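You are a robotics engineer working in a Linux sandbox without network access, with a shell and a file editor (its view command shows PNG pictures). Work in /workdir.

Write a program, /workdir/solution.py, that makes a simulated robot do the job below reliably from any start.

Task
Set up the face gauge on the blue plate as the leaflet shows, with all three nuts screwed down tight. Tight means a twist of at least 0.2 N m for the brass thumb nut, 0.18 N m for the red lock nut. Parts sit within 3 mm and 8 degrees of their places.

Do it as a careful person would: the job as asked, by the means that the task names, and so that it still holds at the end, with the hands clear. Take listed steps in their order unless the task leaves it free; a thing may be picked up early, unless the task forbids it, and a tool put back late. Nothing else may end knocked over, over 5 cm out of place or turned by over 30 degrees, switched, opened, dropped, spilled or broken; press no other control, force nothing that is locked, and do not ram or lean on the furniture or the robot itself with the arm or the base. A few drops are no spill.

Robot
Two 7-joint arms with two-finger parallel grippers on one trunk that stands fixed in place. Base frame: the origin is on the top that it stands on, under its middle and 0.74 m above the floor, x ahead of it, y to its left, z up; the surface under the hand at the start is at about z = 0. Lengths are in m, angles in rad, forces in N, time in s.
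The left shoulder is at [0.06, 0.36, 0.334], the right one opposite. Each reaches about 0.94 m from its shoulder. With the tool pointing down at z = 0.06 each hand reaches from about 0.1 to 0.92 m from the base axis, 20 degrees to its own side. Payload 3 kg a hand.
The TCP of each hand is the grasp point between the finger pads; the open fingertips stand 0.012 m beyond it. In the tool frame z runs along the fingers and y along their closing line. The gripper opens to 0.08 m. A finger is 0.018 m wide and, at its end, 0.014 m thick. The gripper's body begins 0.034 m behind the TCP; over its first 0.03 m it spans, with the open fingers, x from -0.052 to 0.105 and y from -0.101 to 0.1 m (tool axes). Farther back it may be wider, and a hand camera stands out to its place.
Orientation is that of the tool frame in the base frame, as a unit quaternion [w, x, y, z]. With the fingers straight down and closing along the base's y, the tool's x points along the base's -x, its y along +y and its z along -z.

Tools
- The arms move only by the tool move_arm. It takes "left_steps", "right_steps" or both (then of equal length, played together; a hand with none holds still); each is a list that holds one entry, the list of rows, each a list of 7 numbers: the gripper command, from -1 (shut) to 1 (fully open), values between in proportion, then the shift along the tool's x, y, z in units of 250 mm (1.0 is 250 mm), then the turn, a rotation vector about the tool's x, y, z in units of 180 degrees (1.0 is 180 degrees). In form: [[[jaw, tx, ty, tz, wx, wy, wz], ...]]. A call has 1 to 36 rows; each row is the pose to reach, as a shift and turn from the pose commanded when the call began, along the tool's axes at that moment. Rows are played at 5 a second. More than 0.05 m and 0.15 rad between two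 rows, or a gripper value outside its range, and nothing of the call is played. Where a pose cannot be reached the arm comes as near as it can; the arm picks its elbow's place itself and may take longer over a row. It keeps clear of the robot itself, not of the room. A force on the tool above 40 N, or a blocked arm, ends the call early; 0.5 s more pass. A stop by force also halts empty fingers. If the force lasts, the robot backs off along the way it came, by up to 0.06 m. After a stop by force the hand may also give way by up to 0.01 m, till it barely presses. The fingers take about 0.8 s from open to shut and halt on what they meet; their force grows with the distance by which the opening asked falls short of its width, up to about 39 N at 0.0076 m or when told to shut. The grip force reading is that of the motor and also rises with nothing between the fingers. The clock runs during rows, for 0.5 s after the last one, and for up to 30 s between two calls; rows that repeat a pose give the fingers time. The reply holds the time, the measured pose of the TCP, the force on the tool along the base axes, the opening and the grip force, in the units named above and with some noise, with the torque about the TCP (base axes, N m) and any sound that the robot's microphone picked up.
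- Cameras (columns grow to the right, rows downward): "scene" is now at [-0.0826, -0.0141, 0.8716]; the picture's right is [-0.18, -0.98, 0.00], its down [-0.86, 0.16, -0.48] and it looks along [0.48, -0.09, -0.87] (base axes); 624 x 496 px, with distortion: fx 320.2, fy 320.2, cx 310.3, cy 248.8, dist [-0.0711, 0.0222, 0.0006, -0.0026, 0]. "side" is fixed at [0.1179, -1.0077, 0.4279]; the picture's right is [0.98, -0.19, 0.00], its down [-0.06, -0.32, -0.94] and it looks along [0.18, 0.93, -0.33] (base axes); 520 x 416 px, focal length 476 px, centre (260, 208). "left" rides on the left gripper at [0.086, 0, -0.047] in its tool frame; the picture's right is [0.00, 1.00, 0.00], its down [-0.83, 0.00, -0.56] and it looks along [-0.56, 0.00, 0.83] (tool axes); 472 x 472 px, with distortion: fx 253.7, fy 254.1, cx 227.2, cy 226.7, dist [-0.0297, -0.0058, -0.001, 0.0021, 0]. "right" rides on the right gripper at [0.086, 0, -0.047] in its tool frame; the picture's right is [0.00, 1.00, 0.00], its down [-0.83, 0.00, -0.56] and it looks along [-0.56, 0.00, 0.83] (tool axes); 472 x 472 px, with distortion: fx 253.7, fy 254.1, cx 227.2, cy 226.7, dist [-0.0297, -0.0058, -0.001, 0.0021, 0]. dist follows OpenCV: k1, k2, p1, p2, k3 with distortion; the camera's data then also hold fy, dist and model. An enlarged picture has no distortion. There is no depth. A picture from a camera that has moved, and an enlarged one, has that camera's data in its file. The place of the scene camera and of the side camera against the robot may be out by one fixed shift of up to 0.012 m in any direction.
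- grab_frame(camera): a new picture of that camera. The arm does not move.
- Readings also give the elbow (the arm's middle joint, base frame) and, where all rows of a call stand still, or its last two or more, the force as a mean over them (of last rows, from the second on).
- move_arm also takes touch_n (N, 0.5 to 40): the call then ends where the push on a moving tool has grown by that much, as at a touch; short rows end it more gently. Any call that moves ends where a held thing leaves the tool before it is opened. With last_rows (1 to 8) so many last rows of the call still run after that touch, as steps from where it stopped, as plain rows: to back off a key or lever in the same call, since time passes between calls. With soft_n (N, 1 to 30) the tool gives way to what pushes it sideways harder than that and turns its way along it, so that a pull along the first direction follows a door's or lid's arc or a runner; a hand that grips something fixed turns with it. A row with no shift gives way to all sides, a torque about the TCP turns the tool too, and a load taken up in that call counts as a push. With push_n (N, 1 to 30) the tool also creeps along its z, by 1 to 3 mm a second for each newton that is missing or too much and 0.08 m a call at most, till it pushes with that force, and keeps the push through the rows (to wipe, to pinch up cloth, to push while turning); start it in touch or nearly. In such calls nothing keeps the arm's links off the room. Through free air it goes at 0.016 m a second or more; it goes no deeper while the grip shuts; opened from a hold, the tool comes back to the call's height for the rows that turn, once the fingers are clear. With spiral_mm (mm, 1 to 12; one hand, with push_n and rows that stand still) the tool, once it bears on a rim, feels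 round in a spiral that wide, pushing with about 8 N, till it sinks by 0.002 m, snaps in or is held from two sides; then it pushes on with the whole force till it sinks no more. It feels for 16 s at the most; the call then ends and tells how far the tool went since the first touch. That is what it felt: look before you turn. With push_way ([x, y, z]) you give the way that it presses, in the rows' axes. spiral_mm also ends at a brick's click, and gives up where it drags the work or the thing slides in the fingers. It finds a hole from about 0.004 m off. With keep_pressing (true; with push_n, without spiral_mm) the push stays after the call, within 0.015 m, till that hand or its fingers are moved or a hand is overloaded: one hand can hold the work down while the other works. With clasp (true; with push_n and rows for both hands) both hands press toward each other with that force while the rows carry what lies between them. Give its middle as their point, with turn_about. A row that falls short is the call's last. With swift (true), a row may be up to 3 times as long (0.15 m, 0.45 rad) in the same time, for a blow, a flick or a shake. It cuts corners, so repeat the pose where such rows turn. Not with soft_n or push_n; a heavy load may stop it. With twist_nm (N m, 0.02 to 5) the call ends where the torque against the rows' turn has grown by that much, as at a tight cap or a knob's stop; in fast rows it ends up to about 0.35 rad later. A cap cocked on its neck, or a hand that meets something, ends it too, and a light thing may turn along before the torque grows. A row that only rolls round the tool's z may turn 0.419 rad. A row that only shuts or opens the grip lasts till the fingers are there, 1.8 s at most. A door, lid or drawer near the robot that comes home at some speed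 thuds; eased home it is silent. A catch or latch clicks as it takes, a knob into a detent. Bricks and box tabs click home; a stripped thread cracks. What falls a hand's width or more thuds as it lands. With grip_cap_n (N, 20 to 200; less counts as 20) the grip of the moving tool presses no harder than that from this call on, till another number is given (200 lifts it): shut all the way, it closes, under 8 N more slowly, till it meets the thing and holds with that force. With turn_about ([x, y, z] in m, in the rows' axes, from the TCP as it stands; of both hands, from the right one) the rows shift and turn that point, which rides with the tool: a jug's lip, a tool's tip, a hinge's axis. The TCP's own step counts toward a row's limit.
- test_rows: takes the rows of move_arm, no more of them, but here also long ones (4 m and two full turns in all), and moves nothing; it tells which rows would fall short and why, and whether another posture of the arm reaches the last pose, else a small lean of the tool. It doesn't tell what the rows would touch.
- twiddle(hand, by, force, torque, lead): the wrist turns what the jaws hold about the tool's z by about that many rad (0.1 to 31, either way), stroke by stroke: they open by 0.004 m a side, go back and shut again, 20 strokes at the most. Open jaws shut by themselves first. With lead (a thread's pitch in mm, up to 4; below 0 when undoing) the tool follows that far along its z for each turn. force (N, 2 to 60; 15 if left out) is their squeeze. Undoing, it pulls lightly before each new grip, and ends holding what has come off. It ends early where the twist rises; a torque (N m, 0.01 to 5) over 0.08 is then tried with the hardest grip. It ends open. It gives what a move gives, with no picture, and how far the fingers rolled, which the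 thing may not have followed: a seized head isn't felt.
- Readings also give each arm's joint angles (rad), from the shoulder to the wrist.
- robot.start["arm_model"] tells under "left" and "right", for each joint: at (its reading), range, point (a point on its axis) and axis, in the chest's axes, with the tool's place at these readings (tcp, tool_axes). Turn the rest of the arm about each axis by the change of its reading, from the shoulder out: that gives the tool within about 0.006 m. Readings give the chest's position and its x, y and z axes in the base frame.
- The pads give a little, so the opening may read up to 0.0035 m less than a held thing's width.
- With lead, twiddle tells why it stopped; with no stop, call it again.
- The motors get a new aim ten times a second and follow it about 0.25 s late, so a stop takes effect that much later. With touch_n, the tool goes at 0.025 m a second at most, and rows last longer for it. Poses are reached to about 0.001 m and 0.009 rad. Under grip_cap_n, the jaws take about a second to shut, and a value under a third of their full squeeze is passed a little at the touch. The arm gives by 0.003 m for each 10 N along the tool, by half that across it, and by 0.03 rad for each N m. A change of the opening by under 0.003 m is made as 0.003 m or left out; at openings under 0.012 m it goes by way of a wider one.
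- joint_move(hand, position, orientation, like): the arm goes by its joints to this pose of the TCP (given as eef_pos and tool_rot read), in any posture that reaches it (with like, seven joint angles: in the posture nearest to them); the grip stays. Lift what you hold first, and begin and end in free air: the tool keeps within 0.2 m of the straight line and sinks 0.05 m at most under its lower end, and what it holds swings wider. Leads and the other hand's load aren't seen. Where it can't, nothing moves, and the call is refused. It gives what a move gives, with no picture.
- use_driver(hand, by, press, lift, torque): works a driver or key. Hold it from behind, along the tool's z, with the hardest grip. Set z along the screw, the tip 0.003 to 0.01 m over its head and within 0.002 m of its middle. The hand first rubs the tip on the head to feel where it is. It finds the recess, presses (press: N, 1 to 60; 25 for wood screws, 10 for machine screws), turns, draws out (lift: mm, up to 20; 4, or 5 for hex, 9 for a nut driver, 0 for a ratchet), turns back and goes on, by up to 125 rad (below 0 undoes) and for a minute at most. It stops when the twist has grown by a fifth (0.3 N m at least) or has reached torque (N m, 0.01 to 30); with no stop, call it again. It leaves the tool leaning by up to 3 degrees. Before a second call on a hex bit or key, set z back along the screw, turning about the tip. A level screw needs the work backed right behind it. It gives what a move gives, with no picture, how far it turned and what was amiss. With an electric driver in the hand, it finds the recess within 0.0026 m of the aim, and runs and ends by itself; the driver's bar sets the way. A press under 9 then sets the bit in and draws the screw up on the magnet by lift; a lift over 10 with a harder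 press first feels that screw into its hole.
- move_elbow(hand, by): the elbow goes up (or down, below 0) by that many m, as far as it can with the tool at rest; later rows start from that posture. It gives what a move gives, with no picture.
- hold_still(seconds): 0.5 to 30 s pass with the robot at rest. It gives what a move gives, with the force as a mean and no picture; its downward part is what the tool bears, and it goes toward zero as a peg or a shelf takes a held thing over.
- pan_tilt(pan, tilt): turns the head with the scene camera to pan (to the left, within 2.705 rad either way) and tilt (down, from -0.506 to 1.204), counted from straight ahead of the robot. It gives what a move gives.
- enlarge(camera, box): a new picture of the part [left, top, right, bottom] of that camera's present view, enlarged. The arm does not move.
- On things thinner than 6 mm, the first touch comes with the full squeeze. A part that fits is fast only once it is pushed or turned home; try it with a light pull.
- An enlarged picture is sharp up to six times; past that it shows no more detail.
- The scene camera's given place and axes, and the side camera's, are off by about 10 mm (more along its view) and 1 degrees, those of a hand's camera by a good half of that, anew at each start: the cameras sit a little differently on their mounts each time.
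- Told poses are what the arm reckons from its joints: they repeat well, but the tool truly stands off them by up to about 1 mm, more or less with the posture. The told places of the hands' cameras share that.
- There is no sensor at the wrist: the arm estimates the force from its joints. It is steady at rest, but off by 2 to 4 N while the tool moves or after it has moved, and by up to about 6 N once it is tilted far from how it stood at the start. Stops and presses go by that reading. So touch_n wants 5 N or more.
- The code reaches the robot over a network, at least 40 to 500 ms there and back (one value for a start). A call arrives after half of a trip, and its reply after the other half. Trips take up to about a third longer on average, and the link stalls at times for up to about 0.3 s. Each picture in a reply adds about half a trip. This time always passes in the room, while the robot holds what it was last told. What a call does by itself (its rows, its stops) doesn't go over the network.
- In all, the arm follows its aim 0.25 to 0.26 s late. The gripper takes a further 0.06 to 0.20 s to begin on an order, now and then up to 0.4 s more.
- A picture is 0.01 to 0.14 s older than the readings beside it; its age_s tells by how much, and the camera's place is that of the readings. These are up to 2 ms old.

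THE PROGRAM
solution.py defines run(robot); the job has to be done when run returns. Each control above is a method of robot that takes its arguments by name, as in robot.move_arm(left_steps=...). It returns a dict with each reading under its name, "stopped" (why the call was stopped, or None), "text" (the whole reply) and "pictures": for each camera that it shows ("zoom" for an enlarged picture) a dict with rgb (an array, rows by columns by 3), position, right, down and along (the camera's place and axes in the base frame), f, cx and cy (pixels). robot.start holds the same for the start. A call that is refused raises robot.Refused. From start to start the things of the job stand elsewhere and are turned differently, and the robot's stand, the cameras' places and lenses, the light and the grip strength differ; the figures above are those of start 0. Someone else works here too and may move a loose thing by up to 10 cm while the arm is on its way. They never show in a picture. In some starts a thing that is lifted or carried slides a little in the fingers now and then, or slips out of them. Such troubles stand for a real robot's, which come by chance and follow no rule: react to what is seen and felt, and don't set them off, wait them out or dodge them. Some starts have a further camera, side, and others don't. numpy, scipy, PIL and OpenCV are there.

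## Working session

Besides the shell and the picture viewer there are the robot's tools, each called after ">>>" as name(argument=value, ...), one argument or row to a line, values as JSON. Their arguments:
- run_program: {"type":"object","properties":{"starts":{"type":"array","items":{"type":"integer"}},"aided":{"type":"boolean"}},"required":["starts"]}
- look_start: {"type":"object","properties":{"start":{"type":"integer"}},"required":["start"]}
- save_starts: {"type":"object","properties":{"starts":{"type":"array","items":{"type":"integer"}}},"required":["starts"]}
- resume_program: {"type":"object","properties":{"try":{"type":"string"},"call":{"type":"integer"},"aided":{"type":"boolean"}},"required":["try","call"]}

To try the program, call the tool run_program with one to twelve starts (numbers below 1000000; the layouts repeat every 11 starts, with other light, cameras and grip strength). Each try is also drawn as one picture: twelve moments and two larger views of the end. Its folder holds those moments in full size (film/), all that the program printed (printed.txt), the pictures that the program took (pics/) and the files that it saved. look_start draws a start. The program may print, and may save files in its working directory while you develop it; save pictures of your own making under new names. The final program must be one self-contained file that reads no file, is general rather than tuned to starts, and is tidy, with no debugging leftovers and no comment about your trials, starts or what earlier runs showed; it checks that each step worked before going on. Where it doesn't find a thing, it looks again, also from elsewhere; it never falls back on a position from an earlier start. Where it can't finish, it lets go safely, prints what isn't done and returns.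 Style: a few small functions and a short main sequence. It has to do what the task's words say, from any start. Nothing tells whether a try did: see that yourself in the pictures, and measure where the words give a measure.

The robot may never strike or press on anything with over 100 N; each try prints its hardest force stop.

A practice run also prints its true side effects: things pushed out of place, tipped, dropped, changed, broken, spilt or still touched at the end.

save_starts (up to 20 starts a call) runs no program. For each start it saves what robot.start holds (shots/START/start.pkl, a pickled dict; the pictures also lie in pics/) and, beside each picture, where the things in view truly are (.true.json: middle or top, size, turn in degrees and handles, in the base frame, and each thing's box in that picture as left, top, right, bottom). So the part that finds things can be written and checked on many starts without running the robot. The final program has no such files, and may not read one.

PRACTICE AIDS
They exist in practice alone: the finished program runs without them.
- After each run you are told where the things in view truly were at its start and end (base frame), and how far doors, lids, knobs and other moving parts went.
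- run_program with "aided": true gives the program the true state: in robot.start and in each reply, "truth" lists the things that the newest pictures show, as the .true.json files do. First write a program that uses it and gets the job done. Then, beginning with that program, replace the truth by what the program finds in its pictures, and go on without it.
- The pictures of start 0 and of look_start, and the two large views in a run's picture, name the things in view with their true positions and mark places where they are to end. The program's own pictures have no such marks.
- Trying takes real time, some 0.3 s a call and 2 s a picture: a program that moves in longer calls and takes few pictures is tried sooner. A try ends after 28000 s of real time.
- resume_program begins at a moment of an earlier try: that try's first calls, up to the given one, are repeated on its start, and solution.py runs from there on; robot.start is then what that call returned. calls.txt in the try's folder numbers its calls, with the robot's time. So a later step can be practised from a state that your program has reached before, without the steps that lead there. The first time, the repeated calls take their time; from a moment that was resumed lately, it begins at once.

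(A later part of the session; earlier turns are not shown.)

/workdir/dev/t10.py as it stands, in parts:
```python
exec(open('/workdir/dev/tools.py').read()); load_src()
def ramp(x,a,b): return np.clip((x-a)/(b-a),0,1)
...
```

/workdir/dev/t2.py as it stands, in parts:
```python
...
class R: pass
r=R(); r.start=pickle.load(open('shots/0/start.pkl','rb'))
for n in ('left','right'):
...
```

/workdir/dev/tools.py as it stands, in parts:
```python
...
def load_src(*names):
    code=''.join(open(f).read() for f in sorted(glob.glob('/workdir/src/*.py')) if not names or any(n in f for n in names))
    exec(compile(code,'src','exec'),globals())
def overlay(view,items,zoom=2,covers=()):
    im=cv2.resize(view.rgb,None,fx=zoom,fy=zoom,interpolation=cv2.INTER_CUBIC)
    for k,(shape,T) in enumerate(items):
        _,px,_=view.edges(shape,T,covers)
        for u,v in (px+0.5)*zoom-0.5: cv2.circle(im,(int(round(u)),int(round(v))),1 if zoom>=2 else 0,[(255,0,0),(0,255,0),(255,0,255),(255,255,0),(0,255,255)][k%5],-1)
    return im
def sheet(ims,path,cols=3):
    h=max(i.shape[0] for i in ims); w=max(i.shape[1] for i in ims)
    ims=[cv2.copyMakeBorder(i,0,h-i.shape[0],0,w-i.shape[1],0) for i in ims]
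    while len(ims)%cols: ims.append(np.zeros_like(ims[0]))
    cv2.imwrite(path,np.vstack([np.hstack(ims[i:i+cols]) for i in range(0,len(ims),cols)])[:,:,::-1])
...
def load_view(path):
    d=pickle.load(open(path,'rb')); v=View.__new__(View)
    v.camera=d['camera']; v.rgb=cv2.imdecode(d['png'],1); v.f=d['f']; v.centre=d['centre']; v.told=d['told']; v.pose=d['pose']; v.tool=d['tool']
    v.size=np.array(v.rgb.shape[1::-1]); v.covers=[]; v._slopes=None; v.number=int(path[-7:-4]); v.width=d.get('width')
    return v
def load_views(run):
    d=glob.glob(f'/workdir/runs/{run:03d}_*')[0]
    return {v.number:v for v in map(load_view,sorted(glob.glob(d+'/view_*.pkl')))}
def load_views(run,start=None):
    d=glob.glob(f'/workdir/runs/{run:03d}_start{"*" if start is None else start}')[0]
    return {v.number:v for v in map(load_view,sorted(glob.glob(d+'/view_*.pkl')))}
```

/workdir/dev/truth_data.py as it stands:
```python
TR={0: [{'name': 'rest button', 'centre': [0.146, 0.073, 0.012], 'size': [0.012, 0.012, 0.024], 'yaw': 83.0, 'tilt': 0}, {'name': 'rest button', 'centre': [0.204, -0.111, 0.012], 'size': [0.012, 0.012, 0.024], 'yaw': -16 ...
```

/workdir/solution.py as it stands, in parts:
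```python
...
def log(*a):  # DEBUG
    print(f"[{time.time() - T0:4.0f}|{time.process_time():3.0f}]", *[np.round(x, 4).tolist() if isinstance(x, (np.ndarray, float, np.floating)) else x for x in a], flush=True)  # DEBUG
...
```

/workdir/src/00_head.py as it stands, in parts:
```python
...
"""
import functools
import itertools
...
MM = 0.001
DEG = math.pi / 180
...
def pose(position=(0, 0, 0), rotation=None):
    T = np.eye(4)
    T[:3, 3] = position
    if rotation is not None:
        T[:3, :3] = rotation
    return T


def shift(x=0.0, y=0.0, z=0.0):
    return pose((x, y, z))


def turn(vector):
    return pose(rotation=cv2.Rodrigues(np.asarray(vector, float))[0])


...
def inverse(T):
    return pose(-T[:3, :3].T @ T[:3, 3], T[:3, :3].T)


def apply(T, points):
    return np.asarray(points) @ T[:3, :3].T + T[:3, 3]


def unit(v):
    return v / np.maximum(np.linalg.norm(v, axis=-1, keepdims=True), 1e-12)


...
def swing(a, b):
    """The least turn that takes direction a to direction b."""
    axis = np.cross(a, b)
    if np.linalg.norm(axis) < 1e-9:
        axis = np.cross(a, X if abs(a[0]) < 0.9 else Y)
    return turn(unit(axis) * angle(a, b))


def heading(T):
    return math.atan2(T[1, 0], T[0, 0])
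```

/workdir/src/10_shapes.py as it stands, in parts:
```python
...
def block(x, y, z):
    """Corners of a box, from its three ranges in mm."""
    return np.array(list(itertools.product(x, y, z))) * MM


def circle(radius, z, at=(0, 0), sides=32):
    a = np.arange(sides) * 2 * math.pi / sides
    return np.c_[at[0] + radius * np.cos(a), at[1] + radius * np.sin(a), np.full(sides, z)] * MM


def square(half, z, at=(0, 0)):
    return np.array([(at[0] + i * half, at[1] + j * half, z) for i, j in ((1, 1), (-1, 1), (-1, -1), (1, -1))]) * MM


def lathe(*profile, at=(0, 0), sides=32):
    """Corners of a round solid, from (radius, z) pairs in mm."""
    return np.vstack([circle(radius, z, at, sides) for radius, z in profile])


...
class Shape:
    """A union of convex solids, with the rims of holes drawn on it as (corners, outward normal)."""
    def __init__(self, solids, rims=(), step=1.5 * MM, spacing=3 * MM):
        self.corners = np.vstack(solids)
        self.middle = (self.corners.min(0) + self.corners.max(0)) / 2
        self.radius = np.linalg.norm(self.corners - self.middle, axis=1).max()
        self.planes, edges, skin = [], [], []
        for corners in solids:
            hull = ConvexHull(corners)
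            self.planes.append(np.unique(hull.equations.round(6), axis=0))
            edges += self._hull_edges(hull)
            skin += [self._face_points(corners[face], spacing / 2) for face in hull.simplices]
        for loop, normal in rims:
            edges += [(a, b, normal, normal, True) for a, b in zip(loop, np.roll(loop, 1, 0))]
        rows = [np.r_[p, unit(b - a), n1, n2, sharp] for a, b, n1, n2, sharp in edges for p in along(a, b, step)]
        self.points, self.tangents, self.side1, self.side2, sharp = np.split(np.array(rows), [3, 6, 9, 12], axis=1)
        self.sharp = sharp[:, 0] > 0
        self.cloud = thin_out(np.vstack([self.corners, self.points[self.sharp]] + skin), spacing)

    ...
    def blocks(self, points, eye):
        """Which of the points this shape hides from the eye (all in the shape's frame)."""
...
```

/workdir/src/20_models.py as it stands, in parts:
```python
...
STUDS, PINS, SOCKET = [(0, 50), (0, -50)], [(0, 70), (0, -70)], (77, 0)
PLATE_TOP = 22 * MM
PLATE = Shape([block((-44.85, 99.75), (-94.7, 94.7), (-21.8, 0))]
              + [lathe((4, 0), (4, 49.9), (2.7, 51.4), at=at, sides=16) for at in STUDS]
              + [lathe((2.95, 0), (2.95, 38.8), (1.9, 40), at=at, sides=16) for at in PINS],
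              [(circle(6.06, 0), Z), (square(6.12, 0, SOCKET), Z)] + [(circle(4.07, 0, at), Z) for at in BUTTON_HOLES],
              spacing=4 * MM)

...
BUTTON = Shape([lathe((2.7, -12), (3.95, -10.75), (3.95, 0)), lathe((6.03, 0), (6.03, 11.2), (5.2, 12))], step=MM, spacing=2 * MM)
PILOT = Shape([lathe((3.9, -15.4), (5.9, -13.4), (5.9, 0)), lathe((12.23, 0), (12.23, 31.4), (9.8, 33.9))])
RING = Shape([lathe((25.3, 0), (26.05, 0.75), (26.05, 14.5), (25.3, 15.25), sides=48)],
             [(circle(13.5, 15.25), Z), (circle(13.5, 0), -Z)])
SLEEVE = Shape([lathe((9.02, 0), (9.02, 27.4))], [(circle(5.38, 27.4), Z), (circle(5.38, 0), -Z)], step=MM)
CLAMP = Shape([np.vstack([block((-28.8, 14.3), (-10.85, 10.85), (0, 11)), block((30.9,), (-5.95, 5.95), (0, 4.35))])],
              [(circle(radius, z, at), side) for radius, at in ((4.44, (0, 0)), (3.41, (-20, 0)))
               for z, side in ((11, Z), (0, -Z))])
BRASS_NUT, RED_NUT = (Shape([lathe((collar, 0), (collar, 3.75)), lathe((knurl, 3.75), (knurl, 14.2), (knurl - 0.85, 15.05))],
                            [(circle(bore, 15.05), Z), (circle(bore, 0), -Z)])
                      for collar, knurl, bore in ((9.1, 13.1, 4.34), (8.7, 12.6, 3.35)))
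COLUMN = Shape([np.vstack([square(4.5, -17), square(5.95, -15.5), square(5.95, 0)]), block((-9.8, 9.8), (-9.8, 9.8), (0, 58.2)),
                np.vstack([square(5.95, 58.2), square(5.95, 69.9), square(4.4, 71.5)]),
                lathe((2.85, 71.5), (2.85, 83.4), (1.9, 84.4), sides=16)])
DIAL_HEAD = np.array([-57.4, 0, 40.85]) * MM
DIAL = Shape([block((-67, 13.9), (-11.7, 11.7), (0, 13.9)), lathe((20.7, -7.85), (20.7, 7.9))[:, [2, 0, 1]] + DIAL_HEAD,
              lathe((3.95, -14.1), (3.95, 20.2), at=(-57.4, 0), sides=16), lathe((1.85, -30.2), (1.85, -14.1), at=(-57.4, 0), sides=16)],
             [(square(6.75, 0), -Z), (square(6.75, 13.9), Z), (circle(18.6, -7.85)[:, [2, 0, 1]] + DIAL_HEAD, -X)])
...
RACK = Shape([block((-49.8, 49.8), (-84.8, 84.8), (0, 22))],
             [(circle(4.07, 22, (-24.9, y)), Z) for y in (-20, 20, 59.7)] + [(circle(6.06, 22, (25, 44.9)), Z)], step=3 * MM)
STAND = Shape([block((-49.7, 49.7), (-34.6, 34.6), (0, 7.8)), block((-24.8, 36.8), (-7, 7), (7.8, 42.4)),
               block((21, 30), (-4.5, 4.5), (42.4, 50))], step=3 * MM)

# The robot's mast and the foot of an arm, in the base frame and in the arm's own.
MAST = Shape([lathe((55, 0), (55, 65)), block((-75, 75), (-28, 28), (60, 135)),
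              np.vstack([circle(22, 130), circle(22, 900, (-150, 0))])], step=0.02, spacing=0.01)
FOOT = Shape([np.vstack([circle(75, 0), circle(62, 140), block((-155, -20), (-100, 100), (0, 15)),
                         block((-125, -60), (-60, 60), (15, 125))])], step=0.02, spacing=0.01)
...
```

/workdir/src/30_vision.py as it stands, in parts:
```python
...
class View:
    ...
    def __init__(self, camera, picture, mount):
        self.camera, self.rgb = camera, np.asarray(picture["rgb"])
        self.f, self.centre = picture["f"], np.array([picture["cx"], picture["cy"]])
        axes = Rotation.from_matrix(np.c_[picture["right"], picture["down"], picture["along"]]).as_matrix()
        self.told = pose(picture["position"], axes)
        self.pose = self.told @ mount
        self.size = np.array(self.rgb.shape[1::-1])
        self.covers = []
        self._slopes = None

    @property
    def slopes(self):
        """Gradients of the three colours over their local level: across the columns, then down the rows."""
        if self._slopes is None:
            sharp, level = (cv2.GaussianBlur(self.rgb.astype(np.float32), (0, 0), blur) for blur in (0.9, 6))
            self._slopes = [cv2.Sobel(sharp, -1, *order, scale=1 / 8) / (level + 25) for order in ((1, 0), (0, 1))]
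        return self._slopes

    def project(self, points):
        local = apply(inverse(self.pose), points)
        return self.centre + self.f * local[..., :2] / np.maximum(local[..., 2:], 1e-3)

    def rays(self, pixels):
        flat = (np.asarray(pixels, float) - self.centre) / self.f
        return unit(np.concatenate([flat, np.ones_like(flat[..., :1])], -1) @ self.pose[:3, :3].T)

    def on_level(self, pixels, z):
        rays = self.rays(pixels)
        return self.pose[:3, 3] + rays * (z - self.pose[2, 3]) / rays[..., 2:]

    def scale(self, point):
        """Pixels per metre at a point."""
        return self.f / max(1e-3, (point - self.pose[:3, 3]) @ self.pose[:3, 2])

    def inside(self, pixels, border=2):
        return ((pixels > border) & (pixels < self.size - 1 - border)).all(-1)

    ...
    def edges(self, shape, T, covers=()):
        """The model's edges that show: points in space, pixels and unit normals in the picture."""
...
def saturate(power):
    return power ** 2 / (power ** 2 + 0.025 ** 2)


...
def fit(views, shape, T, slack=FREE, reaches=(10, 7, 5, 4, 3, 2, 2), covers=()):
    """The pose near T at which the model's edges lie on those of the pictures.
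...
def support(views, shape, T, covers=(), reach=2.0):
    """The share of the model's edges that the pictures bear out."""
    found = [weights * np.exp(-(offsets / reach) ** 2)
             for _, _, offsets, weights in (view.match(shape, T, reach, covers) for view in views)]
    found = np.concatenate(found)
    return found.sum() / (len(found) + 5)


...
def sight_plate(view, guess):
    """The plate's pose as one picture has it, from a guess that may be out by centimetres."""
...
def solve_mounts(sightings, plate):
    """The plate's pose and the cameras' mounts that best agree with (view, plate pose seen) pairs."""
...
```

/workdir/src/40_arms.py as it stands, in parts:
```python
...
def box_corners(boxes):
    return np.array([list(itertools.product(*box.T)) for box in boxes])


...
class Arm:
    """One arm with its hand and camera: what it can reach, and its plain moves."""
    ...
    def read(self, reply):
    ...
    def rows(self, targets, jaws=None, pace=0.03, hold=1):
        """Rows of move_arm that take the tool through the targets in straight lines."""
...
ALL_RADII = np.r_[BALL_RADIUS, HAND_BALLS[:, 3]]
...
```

View /workdir/view/a.png

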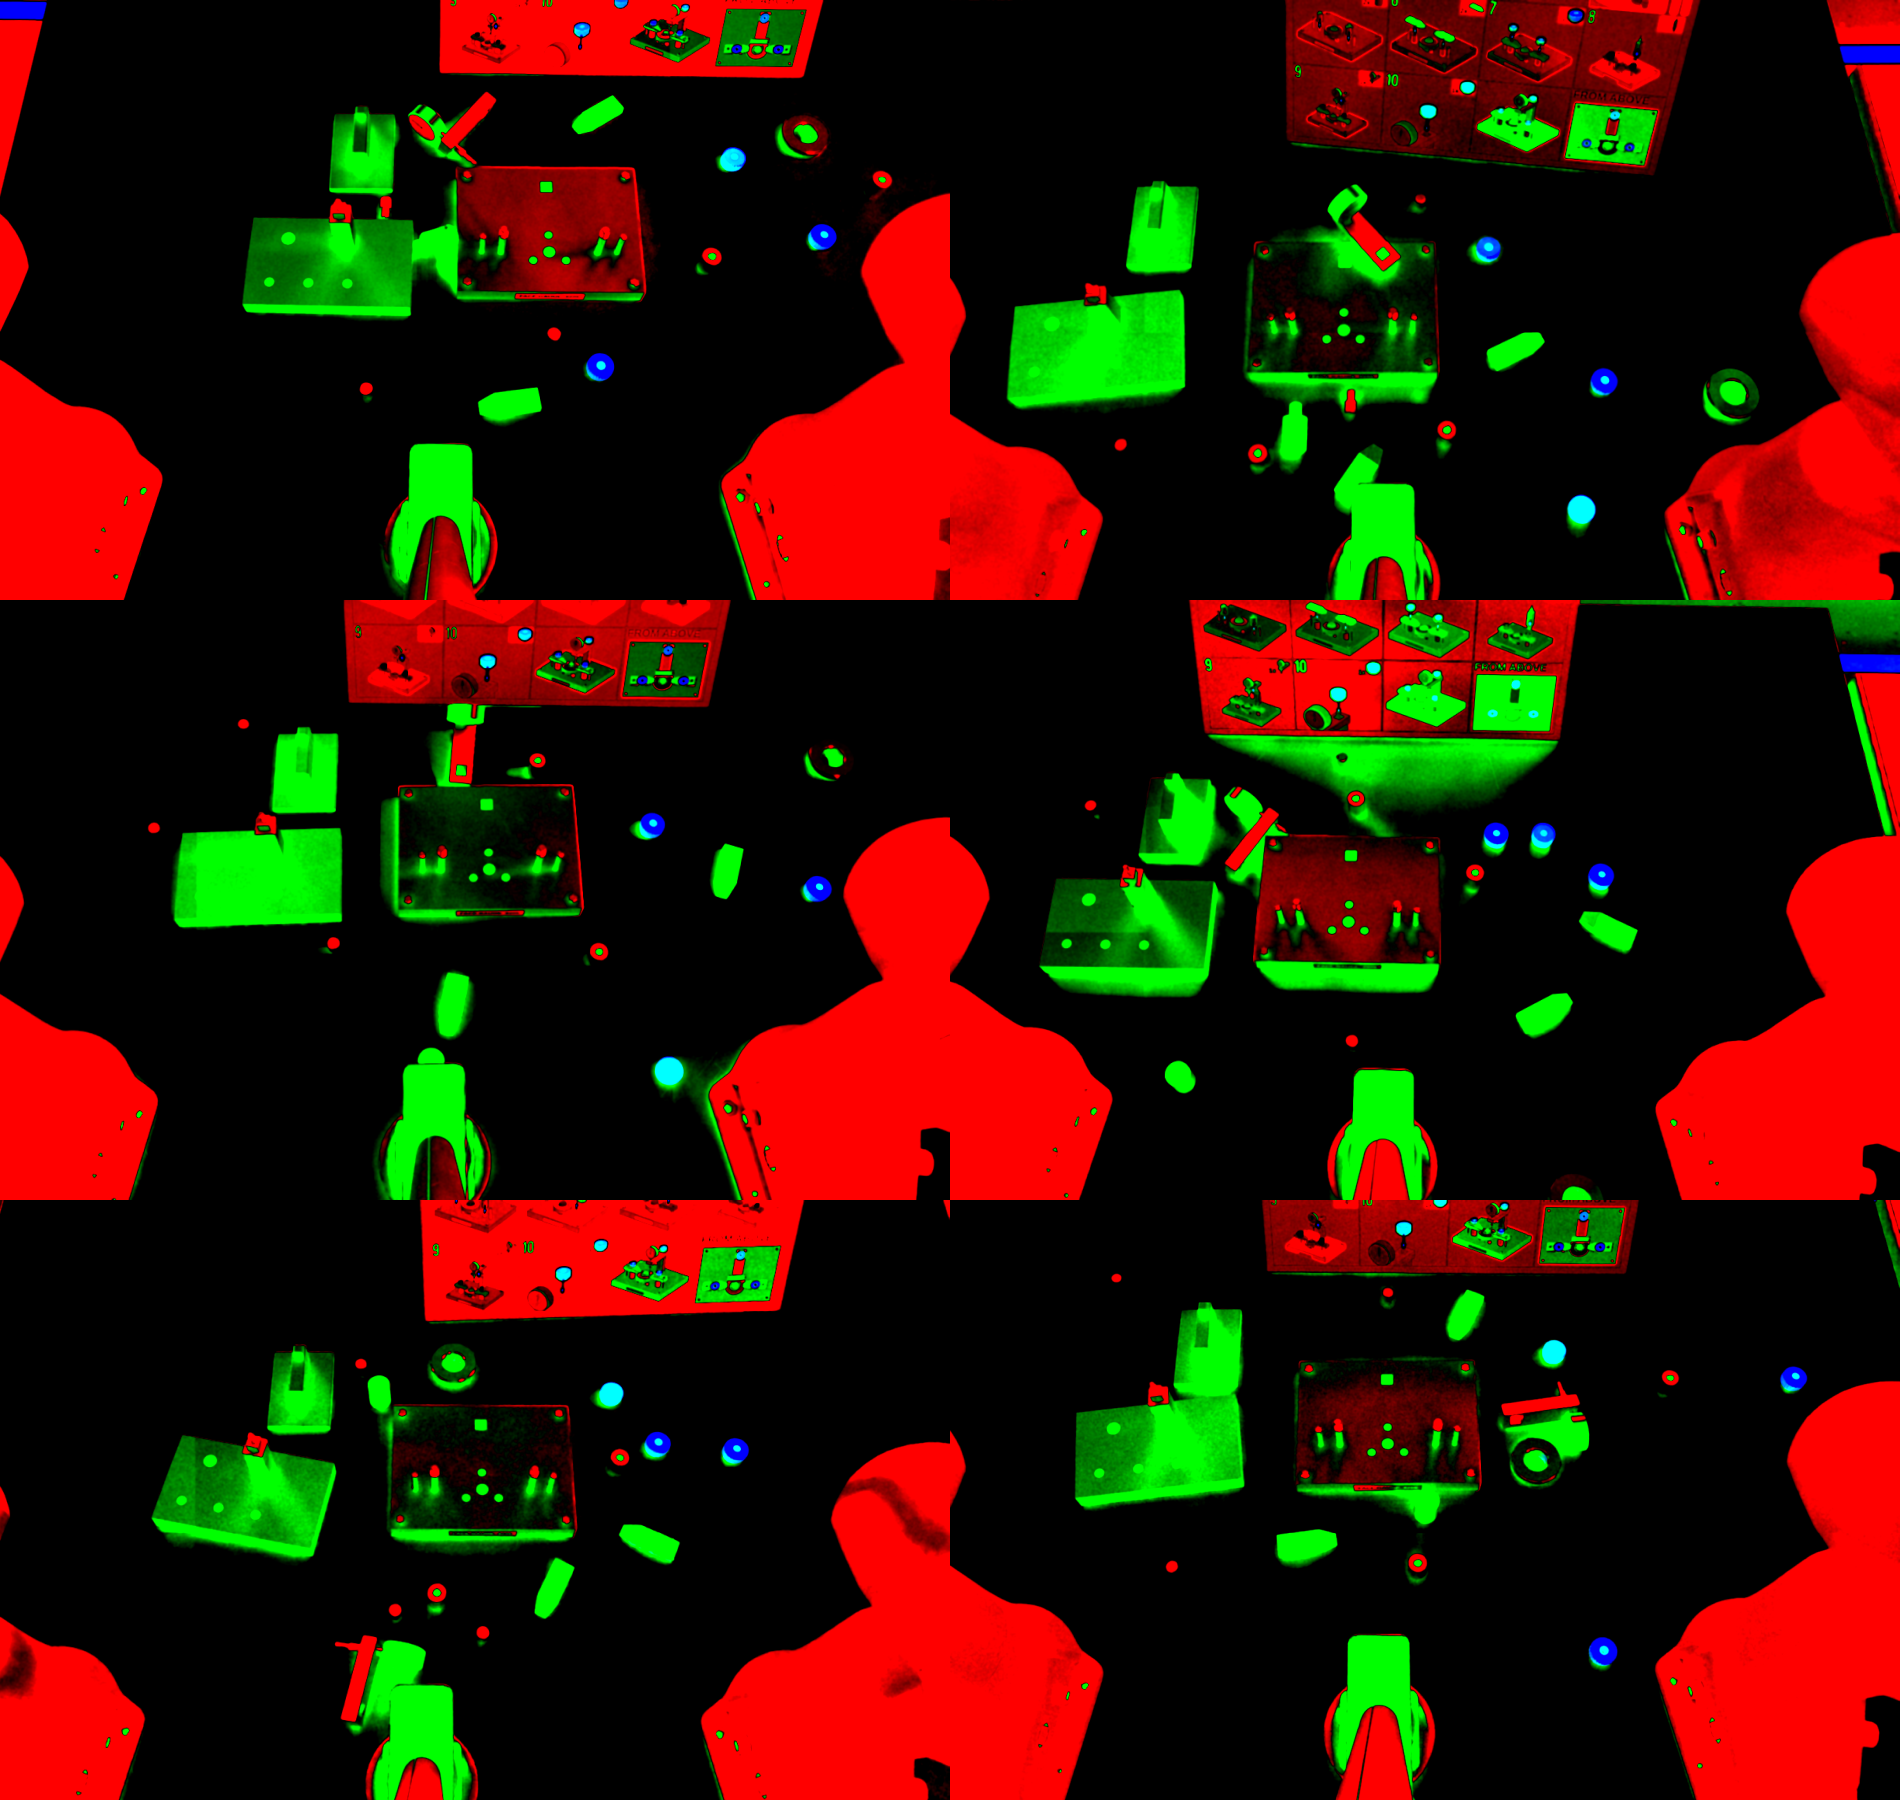

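```bash
cd /workdir && python - <<'E'
s=open('src/20_models.py').read()
s=s.replace('''for at in PINS],
''','''for at in PINS]
              + [lathe((4.9, 0), (4.9, 4), at=at, sides=8) for at in itertools.product((-35.9, 90.8), (-85.7, 85.7))],
''')
s=s.replace('''
# The robot's mast''','''LEAFLET = Shape([np.vstack([block((0, 193), (-210, 210), (0,)), block((0,), (-210, 210), (3,)), block((134, 140), (-210, 210), (265,))])],
                step=5 * MM, spacing=6 * MM)

# The robot's mast''').replace("step=3 * MM)\n\nLEAFLET","step=3 * MM)\nLEAFLET")
open('src/20_models.py','w').write(s)
s=open('src/30_vision.py').read()
s=s.replace('''        self.covers = []
        self._slopes = None

    @property
    def slopes(self):
        """Gradients of the three colours over their local level: across the columns, then down the rows."""
        if self._slopes is None:
            sharp, level = (cv2.GaussianBlur(self.rgb.astype(np.float32), (0, 0), blur) for blur in (0.9, 6))
            self._slopes = [cv2.Sobel(sharp, -1, *order, scale=1 / 8) / (level + 25) for order in ((1, 0), (0, 1))]
        return self._slopes
''','''        self.covers = []

    @functools.cached_property
    def slopes(self):
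        """Gradients of the three colours over their local level: across the columns, then down the rows."""
        sharp, level = (cv2.GaussianBlur(self.rgb.astype(np.float32), (0, 0), blur) for blur in (0.9, 6))
        return [cv2.Sobel(sharp, -1, *order, scale=1 / 8) / (level + 25) for order in ((1, 0), (0, 1))]

    def reduced(self, factor):
        """The same picture with fewer pixels."""
        small = copy.copy(self)
        if factor < 0.9:
            vars(small).pop("slopes", None)
            small.rgb = cv2.resize(self.rgb, None, fx=factor, fy=factor, interpolation=cv2.INTER_AREA)
            small.f, small.centre = self.f * factor, (self.centre + 0.5) * factor - 0.5
            small.size = np.array(small.rgb.shape[1::-1])
        return small
''')
open('src/30_vision.py','w').write(s)
s=open('src/00_head.py').read().replace('import functools','import copy\nimport functools'); open('src/00_head.py','w').write(s)
E
cat > src/25_kinds.py <<'E'


class Kind:
    """A kind of thing: its model, its paint, a point in the thick of that paint, and the sides it may lie on."""

    def __init__(self, name, shape, paint, spot, ups, order=1):
        self.name, self.shape, self.paint, self.spot = name, shape, paint, np.array(spot) * MM
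        self.ups, self.order = [unit(np.array(up, float)) for up in ups], order

    def lying(self, up, yaw, level=0.0):
        """Its pose over the origin when it rests on that level with that side up."""
        return shift(z=level - (self.shape.corners @ up).min()) @ turn(yaw * Z) @ swing(up, Z)

    def yaws(self, up):
        if self.order == ROUND and abs(up[2]) > 0.99:
            return [0.0]
        return np.linspace(0, 2 * math.pi, max(16, round(self.shape.radius * 900)), endpoint=False)


ROUND = 24
KINDS = {kind.name: kind for kind in (
    Kind("rack", RACK, "grey", (0, 0, 22), [Z]),
    Kind("stand", STAND, "grey", (0, 0, 20), [Z]),
    Kind("dial", DIAL, "black", DIAL_HEAD / MM, [(0, 4.43, 1), (0, -4.43, 1), (-0.42, 0, 1), (-0.12, 0, 1), X, (-0.66, 0, -1)]),
    Kind("column", COLUMN, "silver", (0, 0, 35), [X], 4),
    Kind("ring", RING, "dim", (0, 0, 12), [Z, X], ROUND),
    Kind("clamp", CLAMP, "black", (0, 0, 6), [Z, -Z, Y, -Y]),
    Kind("pilot", PILOT, "black", (0, 0, 17), [Z, X, (1.2, 0, 1), -Z], ROUND),
    Kind("red nut", RED_NUT, "red", (0, 0, 10), [Z, -Z, X], ROUND),
    Kind("brass nut", BRASS_NUT, "brass", (0, 0, 10), [Z, -Z, X], ROUND),
    Kind("sleeve", SLEEVE, "silver", (0, 0, 22), [Z, X], ROUND),
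    Kind("button", BUTTON, "silver", (0, 0, 8), [Z, X, -Z], ROUND))}
COUNTS = {"clamp": 2, "brass nut": 2, "sleeve": 2, "button": 3}
IN_RACK = shift(24.9 * MM, -14.7 * MM, 22 * MM)
E
cat > src/35_finding.py <<'E'


# ---------------------------------------------------------------- finding things

BENCH = np.array([(-0.12, -0.45, 0), (0.2, -0.58, 0), (0.66, -0.58, 0), (0.66, 0.58, 0), (0.2, 0.58, 0), (-0.12, 0.45, 0)])
RESTING = np.array([0.02, 0.02, 0.0001, 0.001, 0.001, 0.3])
LEANING = np.array([0.02, 0.02, 0.003, 0.2, 0.2, 0.3])
BINS = 8


def ramp(value, zero, one):
    return np.clip((value - zero) / (one - zero), 0, 1)


def paints(rgb):
    """For each paint, how far each pixel has it; colours are judged against the table's."""
    red, green, blue = np.moveaxis(np.log(cv2.GaussianBlur(rgb.astype(np.float32), (0, 0), 1.0) + 8), -1, 0)
    warmth, light = red - blue, (red + green + blue) / 3
    table = (warmth > 0.08) & (warmth < 0.7) & (light > 3.7)
    if table.mean() < 0.02:
        table[:] = True
    warmth = warmth - np.median(warmth[table])
    table = (table & (np.abs(warmth) < 0.1)).astype(np.float32) + 1e-3
    light = light - cv2.blur(light * table, (121, 121)) / cv2.blur(table, (121, 121))
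    cool = ramp(warmth, -0.07, -0.16)
    plain = cool * ramp(warmth, -0.8, -0.6)
    return {"blue": ramp(warmth, -0.7, -0.9), "red": ramp(red - green, 0.6, 0.9), "cool": cool,
            "brass": ramp(warmth, 0.3, 0.5) * ramp(red - green, 0.7, 0.5), "silver": plain * ramp(light, -0.55, -0.25),
            "grey": plain * ramp(light, -0.2, -0.4), "black": ramp(light, -0.6, -1.1) * ramp(warmth, 0.05, -0.1) * ramp(warmth, -1, -0.7),
            "dim": ramp(light, -0.1, -0.6) * ramp(warmth, -0.8, -0.6)}


def fill(mask, pixels, value):
    cv2.fillConvexPoly(mask, cv2.convexHull(np.clip(pixels, -1e4, 1e4).round().astype(np.int32)), value)


class Finder:
    """Searches one picture for things by their paint and outline, leaving out what is already accounted for."""

    def __init__(self, view, known=(), balls=()):
        self.view = view = view.reduced(1400 / view.scale(view.on_level(view.size / 2, 0.02)))
        self.paints, self.known = paints(view.rgb), []
        self.open = np.zeros(view.rgb.shape[:2], np.uint8)
        ahead = (BENCH - view.pose[:3, 3]) @ view.pose[:3, 2] > 0.02
        fill(self.open, view.project(BENCH) if ahead.all() else box_corners([np.array([(0, 0), view.size])])[0], 1)
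        for centre, radius in balls:
            if (centre - view.pose[:3, 3]) @ view.pose[:3, 2] > radius:
                cv2.circle(self.open, view.project(centre).round().astype(int), int(1.2 * radius * view.scale(centre)), 0, -1)
        self.strength = np.zeros((BINS, *self.open.shape), np.float32)
        gx, gy = view.slopes
        for i, a in enumerate(np.arange(BINS) * math.pi / BINS):
            c, s = math.cos(a), math.sin(a)
            across, aside = (np.sqrt(np.square(slope).sum(-1)) for slope in (gx * c + gy * s, gy * c - gx * s))
            self.strength[i] = cv2.dilate(saturate(np.maximum(across - aside, 0)), np.ones((3, 3))) * self.open
        for shape, T in known:
            self.account_for(shape, T)

    def account_for(self, shape, T):
        """Takes a thing's edges out of the search, and its face too unless other things may lie on it."""
        if ((apply(T, shape.corners) - self.view.pose[:3, 3]) @ self.view.pose[:3, 2]).min() < 0.01:
            return
        taken = np.zeros_like(self.open)
        for corners in shape.solids[shape in (PLATE, RACK):]:
            fill(taken, self.view.project(apply(T, corners)), 1)
        self.open &= 1 - taken
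        for pixel in self.view.edges(shape, T, self.known)[1].round().astype(int):
            cv2.circle(taken, pixel, 3, 1, -1)
        self.strength[:, taken > 0] *= 0.2
        self.known.append((shape, T))

    def spots(self, kind, count):
        """The pixels at which a kind's paint lies thickest."""
        size = min(kind.shape.radius * (0.45 if kind.paint == "grey" else 0.3), 0.008 if kind.name == "dial" else 1) * 1300
        thickness = cv2.GaussianBlur(self.paints[kind.paint] * self.open, (0, 0), size)
        found = []
        while len(found) < count and thickness.max() > 0.12:
            found.append(np.array(cv2.minMaxLoc(thickness)[3]))
            cv2.circle(thickness, found[-1], int(2.5 * size), 0, -1)
        return found

    def scores(self, shape, T, offsets, covers=()):
        """How well the model's outline lies on edges, for each offset in pixels."""
        _, pixels, normals = self.view.edges(shape, T, covers)
        stride = len(pixels) // 150 + 1
        pixels, normals = pixels[::stride], normals[::stride]
        bins = np.round(np.arctan2(normals[:, 1], normals[:, 0]) * BINS / math.pi).astype(int) % BINS
        u, v = np.moveaxis(np.clip(pixels.round().astype(int) + offsets[:, None], 0, self.view.size - 1), -1, 0)
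        return self.strength[bins, v, u].sum(1) / (len(pixels) + 12)

    def levels(self, spot):
        """The heights that a thing seen at this pixel may rest on."""
        point = self.view.on_level(spot, PLATE_TOP)
        raised = any(shape in (PLATE, RACK) and shape.blocks(apply(inverse(T), [point - MM * Z]), Z)[0] for shape, T in self.known)
        return (0.0, PLATE_TOP) if raised else (0.0,)

    def candidates(self, kind, spot):
        """Scored poses of a thing of this kind whose paint shows at that pixel."""
        reach = int(4 + 160 * kind.shape.radius)
        offsets = np.array(list(itertools.product(range(-reach, reach + 1, 2), repeat=2)))
        rough = []
        for level, (rank, up) in itertools.product(self.levels(spot), enumerate(kind.ups)):
            for yaw in kind.yaws(up):
                T = kind.lying(up, yaw, level)
                point = apply(T, kind.spot)
                scores = self.scores(kind.shape, shift(*self.view.on_level(spot, point[2]) - point) @ T, offsets)
                T = shift(*self.view.on_level(spot + offsets[scores.argmax()], point[2]) - point) @ T
                rough.append((scores.max(), rank, T))
        rough.sort(key=lambda entry: -entry[0])
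        first = [next(entry for entry in rough if entry[1] == rank) for rank in range(len(kind.ups))]
        return [self.polish(kind, T, rank) for _, rank, T in first + rough[1:3] if _ > 0.7 * rough[0][0]]

    def polish(self, kind, T, rank):
        T = fit([self.view], kind.shape, T, RESTING, (5, 4, 3, 2), self.known)
        leaning = fit([self.view], kind.shape, T, LEANING, (5, 4, 3, 3, 2, 2), self.known)
        options = [(self.score(kind.shape, T) - 0.04 * (rank > 0), T), (self.score(kind.shape, leaning) - 0.08, leaning)]
        return max(options, key=lambda entry: entry[0])

    def score(self, shape, T):
        """The mean of the share of edges that are near edges not accounted for, and of those that are right on one."""
        return (self.scores(shape, T, np.zeros((1, 2), int), self.known)[0] + support([self.view], shape, T, self.known, 1.5)) / 2

    def find(self, kind, count=1, least=0.3):
        """The poses of up to so many things of a kind."""
        options = [option for spot in self.spots(kind, count + 5) for option in self.candidates(kind, spot)]
        found = []
        for score, T in sorted(options, key=lambda entry: -entry[0]):
            middle = self.view.project(apply(T, kind.spot)).round().astype(int)
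            if score > least and len(found) < count and self.view.inside(middle) and self.open[middle[1], middle[0]]:
                found.append(T)
                self.account_for(kind.shape, T)
                log("found", kind.name, score, apply(T, kind.shape.middle), "up", T[2, :3].round(2))  # DEBUG
        return found


def find_plate(view):
    """The plate's pose from its blue top and its holes, or None."""
    count, labels, stats, _ = cv2.connectedComponentsWithStats((paints(view.rgb)["blue"] > 0.5).astype(np.uint8))
    if count < 2:
        return None
    points = view.on_level(np.argwhere(labels == 1 + stats[1:, cv2.CC_STAT_AREA].argmax())[::7, ::-1], PLATE_TOP)
    middle, _, yaw = cv2.minAreaRect(points[:, :2].astype(np.float32))
    guesses = [shift(*middle, PLATE_TOP) @ turn((yaw + 90 * i) * DEG * Z) @ shift(x=-PLATE.middle[0]) for i in range(4)]
    score, T = max((sight_plate(view, guess) for guess in guesses), key=lambda entry: entry[0])
    log("plate", score, T[:3, 3])  # DEBUG
    return T if score > 0.4 else None


def find_leaflet(view):
    """The leaflet's pose: where its pale face best stands out from the table."""
    pale = cv2.blur(paints(view.rgb)["cool"], (9, 9))
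    edge = np.linspace(-0.2, 0.2, 21)
    inner = np.array([(0.005, y, 0.01) for y in edge] + [(0.5 * z, y, z) for y in (-0.2, 0.2) for z in (0.02, 0.04, 0.06, 0.08)])
    outer = np.array([(-0.012, y, 0) for y in edge] + [(0.5 * z, y, z) for y in (-0.225, 0.225) for z in (0.02, 0.04, 0.06, 0.08)])
    places = np.array(list(itertools.product(np.arange(0.35, 0.66, 0.006), np.arange(-0.4, 0.4, 0.01), [0])))
    best = []
    for yaw in np.arange(-30, 31, 1.5) * DEG:
        pixels = view.project(places[:, None] + apply(turn(yaw * Z), np.vstack([inner, outer]))).astype(np.float32)
        seen = cv2.remap(pale, pixels[..., 0], pixels[..., 1], cv2.INTER_NEAREST)
        scores = seen[:, :len(inner)].mean(1) - seen[:, len(inner):].mean(1)
        best.append((scores.max(), shift(*places[scores.argmax()]) @ turn(yaw * Z)))
    score, T = max(best, key=lambda entry: entry[0])
    log("leaflet", score, T[:3, 3], heading(T) / DEG)  # DEBUG
    return fit([view], LEAFLET, T, RESTING) if score > 0.3 else None
E
sed -i 's/        self.corners = np.vstack(solids)/        self.solids, self.corners = solids, np.vstack(solids)/' src/10_shapes.py
sed -i 's/; v._slopes=None//' dev/tools.py
cat > dev/t11.py <<'E'
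exec(open('/workdir/dev/tools.py').read()); load_src(); exec(open('dev/truth_data.py').read())
OFFLINE=False
class R: pass
r=R(); r.start=pickle.load(open('shots/0/start.pkl','rb')); arms=[Arm(r,n) for n in ('left','right')]
PARKED = np.array([-1.15, -0.35, 0, 2.2, 0, 1.29, -0.4])
balls=[b for a in arms for b in zip(a.balls(PARKED)[0],ALL_RADII)]
NAME={'rest button':'button','centring pilot':'pilot','green-banded ring':'ring','riser sleeve':'sleeve','strap clamp':'clamp','square column':'column','dial gauge':'dial','brass thumb nut':'brass nut','red lock nut':'red nut','dial stand':'stand'}
ims=[]
for n in map(int,sys.argv[2:]):
    t0=time.time(); v=load_views(int(sys.argv[1]),n)[1]
    T=find_plate(v); P=shift(T[0,3],T[1,3],PLATE_TOP)@turn(heading(T)*Z); P,M=solve_mounts([(v,T)],P); v.pose=v.told@M['scene']
    Lf=find_leaflet(v)
    known=[(MAST,np.eye(4))]+[(FOOT,a.foot) for a in arms]+[(PLATE,P),(LEAFLET,Lf)]
    F=Finder(v,known,balls); out=[]; tm={}
    for name,kind in KINDS.items():
        t=time.time()
        if name=='column':
            T=fit([v],COLUMN,[T for k,T in out if k=='rack'][0]@IN_RACK,RESTING,(4,3,2),F.known); out.append((name,T)); SC=F.score(COLUMN,T); F.account_for(COLUMN,T); continue
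        G=Finder.account_for; sc=[]
        F.account_for=lambda s,T:(sc.append(F.score(s,T)),G(F,s,T))
        res=F.find(kind,COUNTS.get(name,1)); del F.account_for
        out+=[(name,T) for T in res]; tm[name]=np.round(sc,2).tolist()
    C=[(k,apply(T,KINDS[k].shape.middle),T) for k,T in out]; errs=[]
    for t in TR[n%11]:
        if t['name'] not in NAME: continue
        m=[(np.linalg.norm(c[:2]-t['centre'][:2]),c,T) for k,c,T in C if k==NAME[t['name']]]
        if not m: errs.append((t['name'],'missing')); continue
        d,c,T=min(m,key=lambda e:e[0]); tilt=math.acos(T[2,2])/DEG
        if d>0.02 or abs(tilt-t['tilt'])>8: errs.append((t['name'],t['centre'],c.round(3).tolist(),round(tilt),t['tilt']))
    lt=[t for t in TR[n%11] if t['name']=='leaflet'][0]
    print(n,round(time.time()-t0),'s P',P[:2,3].round(3),'leaf',(apply(Lf,[.0965,0,0])[:2]-lt['centre'][:2]).round(3),'col',round(SC,2),list(tm.values()),errs)
    ims.append(overlay(v,F.known,zoom=1))
sheet([i[:800,150:1200] for i in ims[:4]],'view/a.png',2)
E
python dev/t11.py 9 110 113 115 116
```

```text
110 24 s P [ 0.307 -0.115] leaf [ 0.011 -0.008] col 0.68 [[0.89], [0.76], [0.41], [0.38], [0.86, 0.41], [0.33], [0.85], [0.82, 0.82], [], []] [('rest button', 'missing'), ('rest button', 'missing'), ('rest button', 'missing'), ('centring pilot', [0.308, 0.01, 0.019], [0.089, -0.02, 0.025], 0, 52), ('green-banded ring', [0.447, -0.401, 0.008], [0.326, 0.161, 0.008], 0, 0), ('riser sleeve', 'missing'), ('riser sleeve', 'missing'), ('strap clamp', [0.474, -0.173, 0.006], [0.325, 0.009, 0.006], 0, 0), ('dial gauge', [0.462, -0.019, 0.015], [0.429, -0.175, 0.031], 23, 77)]
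113 19 s P [0.237 0.042] leaf [-0.005  0.012] col 0.67 [[0.84], [0.75], [0.45], [0.37], [0.79, 0.7], [0.77], [0.81], [0.83, 0.81], [0.43], []] [('rest button', 'missing'), ('rest button', 'missing'), ('rest button', 'missing'), ('green-banded ring', [0.181, -0.348, 0.008], [0.179, 0.353, 0.008], 0, 0), ('riser sleeve', [0.118, 0.119, 0.014], [-0.072, -0.001, 0.009], 91, 0), ('riser sleeve', [0.14, -0.061, 0.014], [-0.072, -0.001, 0.009], 91, 0), ('dial gauge', [0.344, 0.018, 0.042], [-0.008, 0.019, 0.042], 7, 7)]
115 22 s P [ 0.29  -0.062] leaf [-0.003  0.008] col 0.63 [[0.87], [0.68], [0.45], [0.37], [0.82, 0.69], [0.52], [0.8], [0.82, 0.8], [0.56, 0.48], []] [('rest button', 'missing'), ('rest button', 'missing'), ('rest button', 'missing'), ('centring pilot', [0.089, 0.002, 0.025], [0.485, -0.037, 0.019], 50, 0), ('green-banded ring', [0.434, -0.452, 0.008], [0.245, 0.243, 0.008], 0, 0), ('riser sleeve', [0.425, -0.118, 0.014], [-0.011, -0.012, 0.009], 90, 0), ('strap clamp', [0.154, -0.019, 0.006], [0.006, 0.029, 0.011], 90, 0), ('riser sleeve', [0.201, -0.167, 0.014], [-0.011, -0.012, 0.009], 90, 0), ('dial gauge', [0.441, -0.036, 0.031], [0.134, -0.021, 0.04], 90, 23)]
116 21 s P [0.291 0.095] leaf [-0.002  0.005] col 0.57 [[0.9], [0.77], [0.48], [0.56], [0.89, 0.86], [], [0.81], [0.8, 0.78], [0.38], []] [('rest button', 'missing'), ('rest button', 'missing'), ('rest button', 'missing'), ('centring pilot', 'missing'), ('green-banded ring', [0.143, 0.154, 0.008], [0.024, -0.017, 0.026], 93, 0), ('riser sleeve', [0.236, -0.045, 0.014], [0.516, -0.528, 0.013], 74, 0), ('riser sleeve', [0.435, -0.237, 0.014], [0.516, -0.528, 0.013], 74, 0), ('dial gauge', [0.352, -0.021, 0.042], [0.266, 0.288, 0.04], 90, 7)]
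```

```bash
cd /workdir && cat > dev/t10.py <<'E'
exec(open('/workdir/dev/tools.py').read()); load_src()
ims=[]
for n in (110,117):
    v=load_views(9,n)[1]; p=paints(v.rgb)
    for keys in (('silver','black','brass'),):
        im=np.dstack([p[k] for k in keys]); h,wd=im.shape[:2]; ims.append(cv2.resize((im*255).astype(np.uint8),(950,640),interpolation=cv2.INTER_AREA))
a=cv2.imread('view/a.png')[:800,:1050,::-1]; b=cv2.imread('view/a.png')[:800,1050:,::-1]
sheet(ims+[a[:,:950],b[:,:950]],'view/b.png',2)
E
python dev/t10.py
```

```text
(no output)
```

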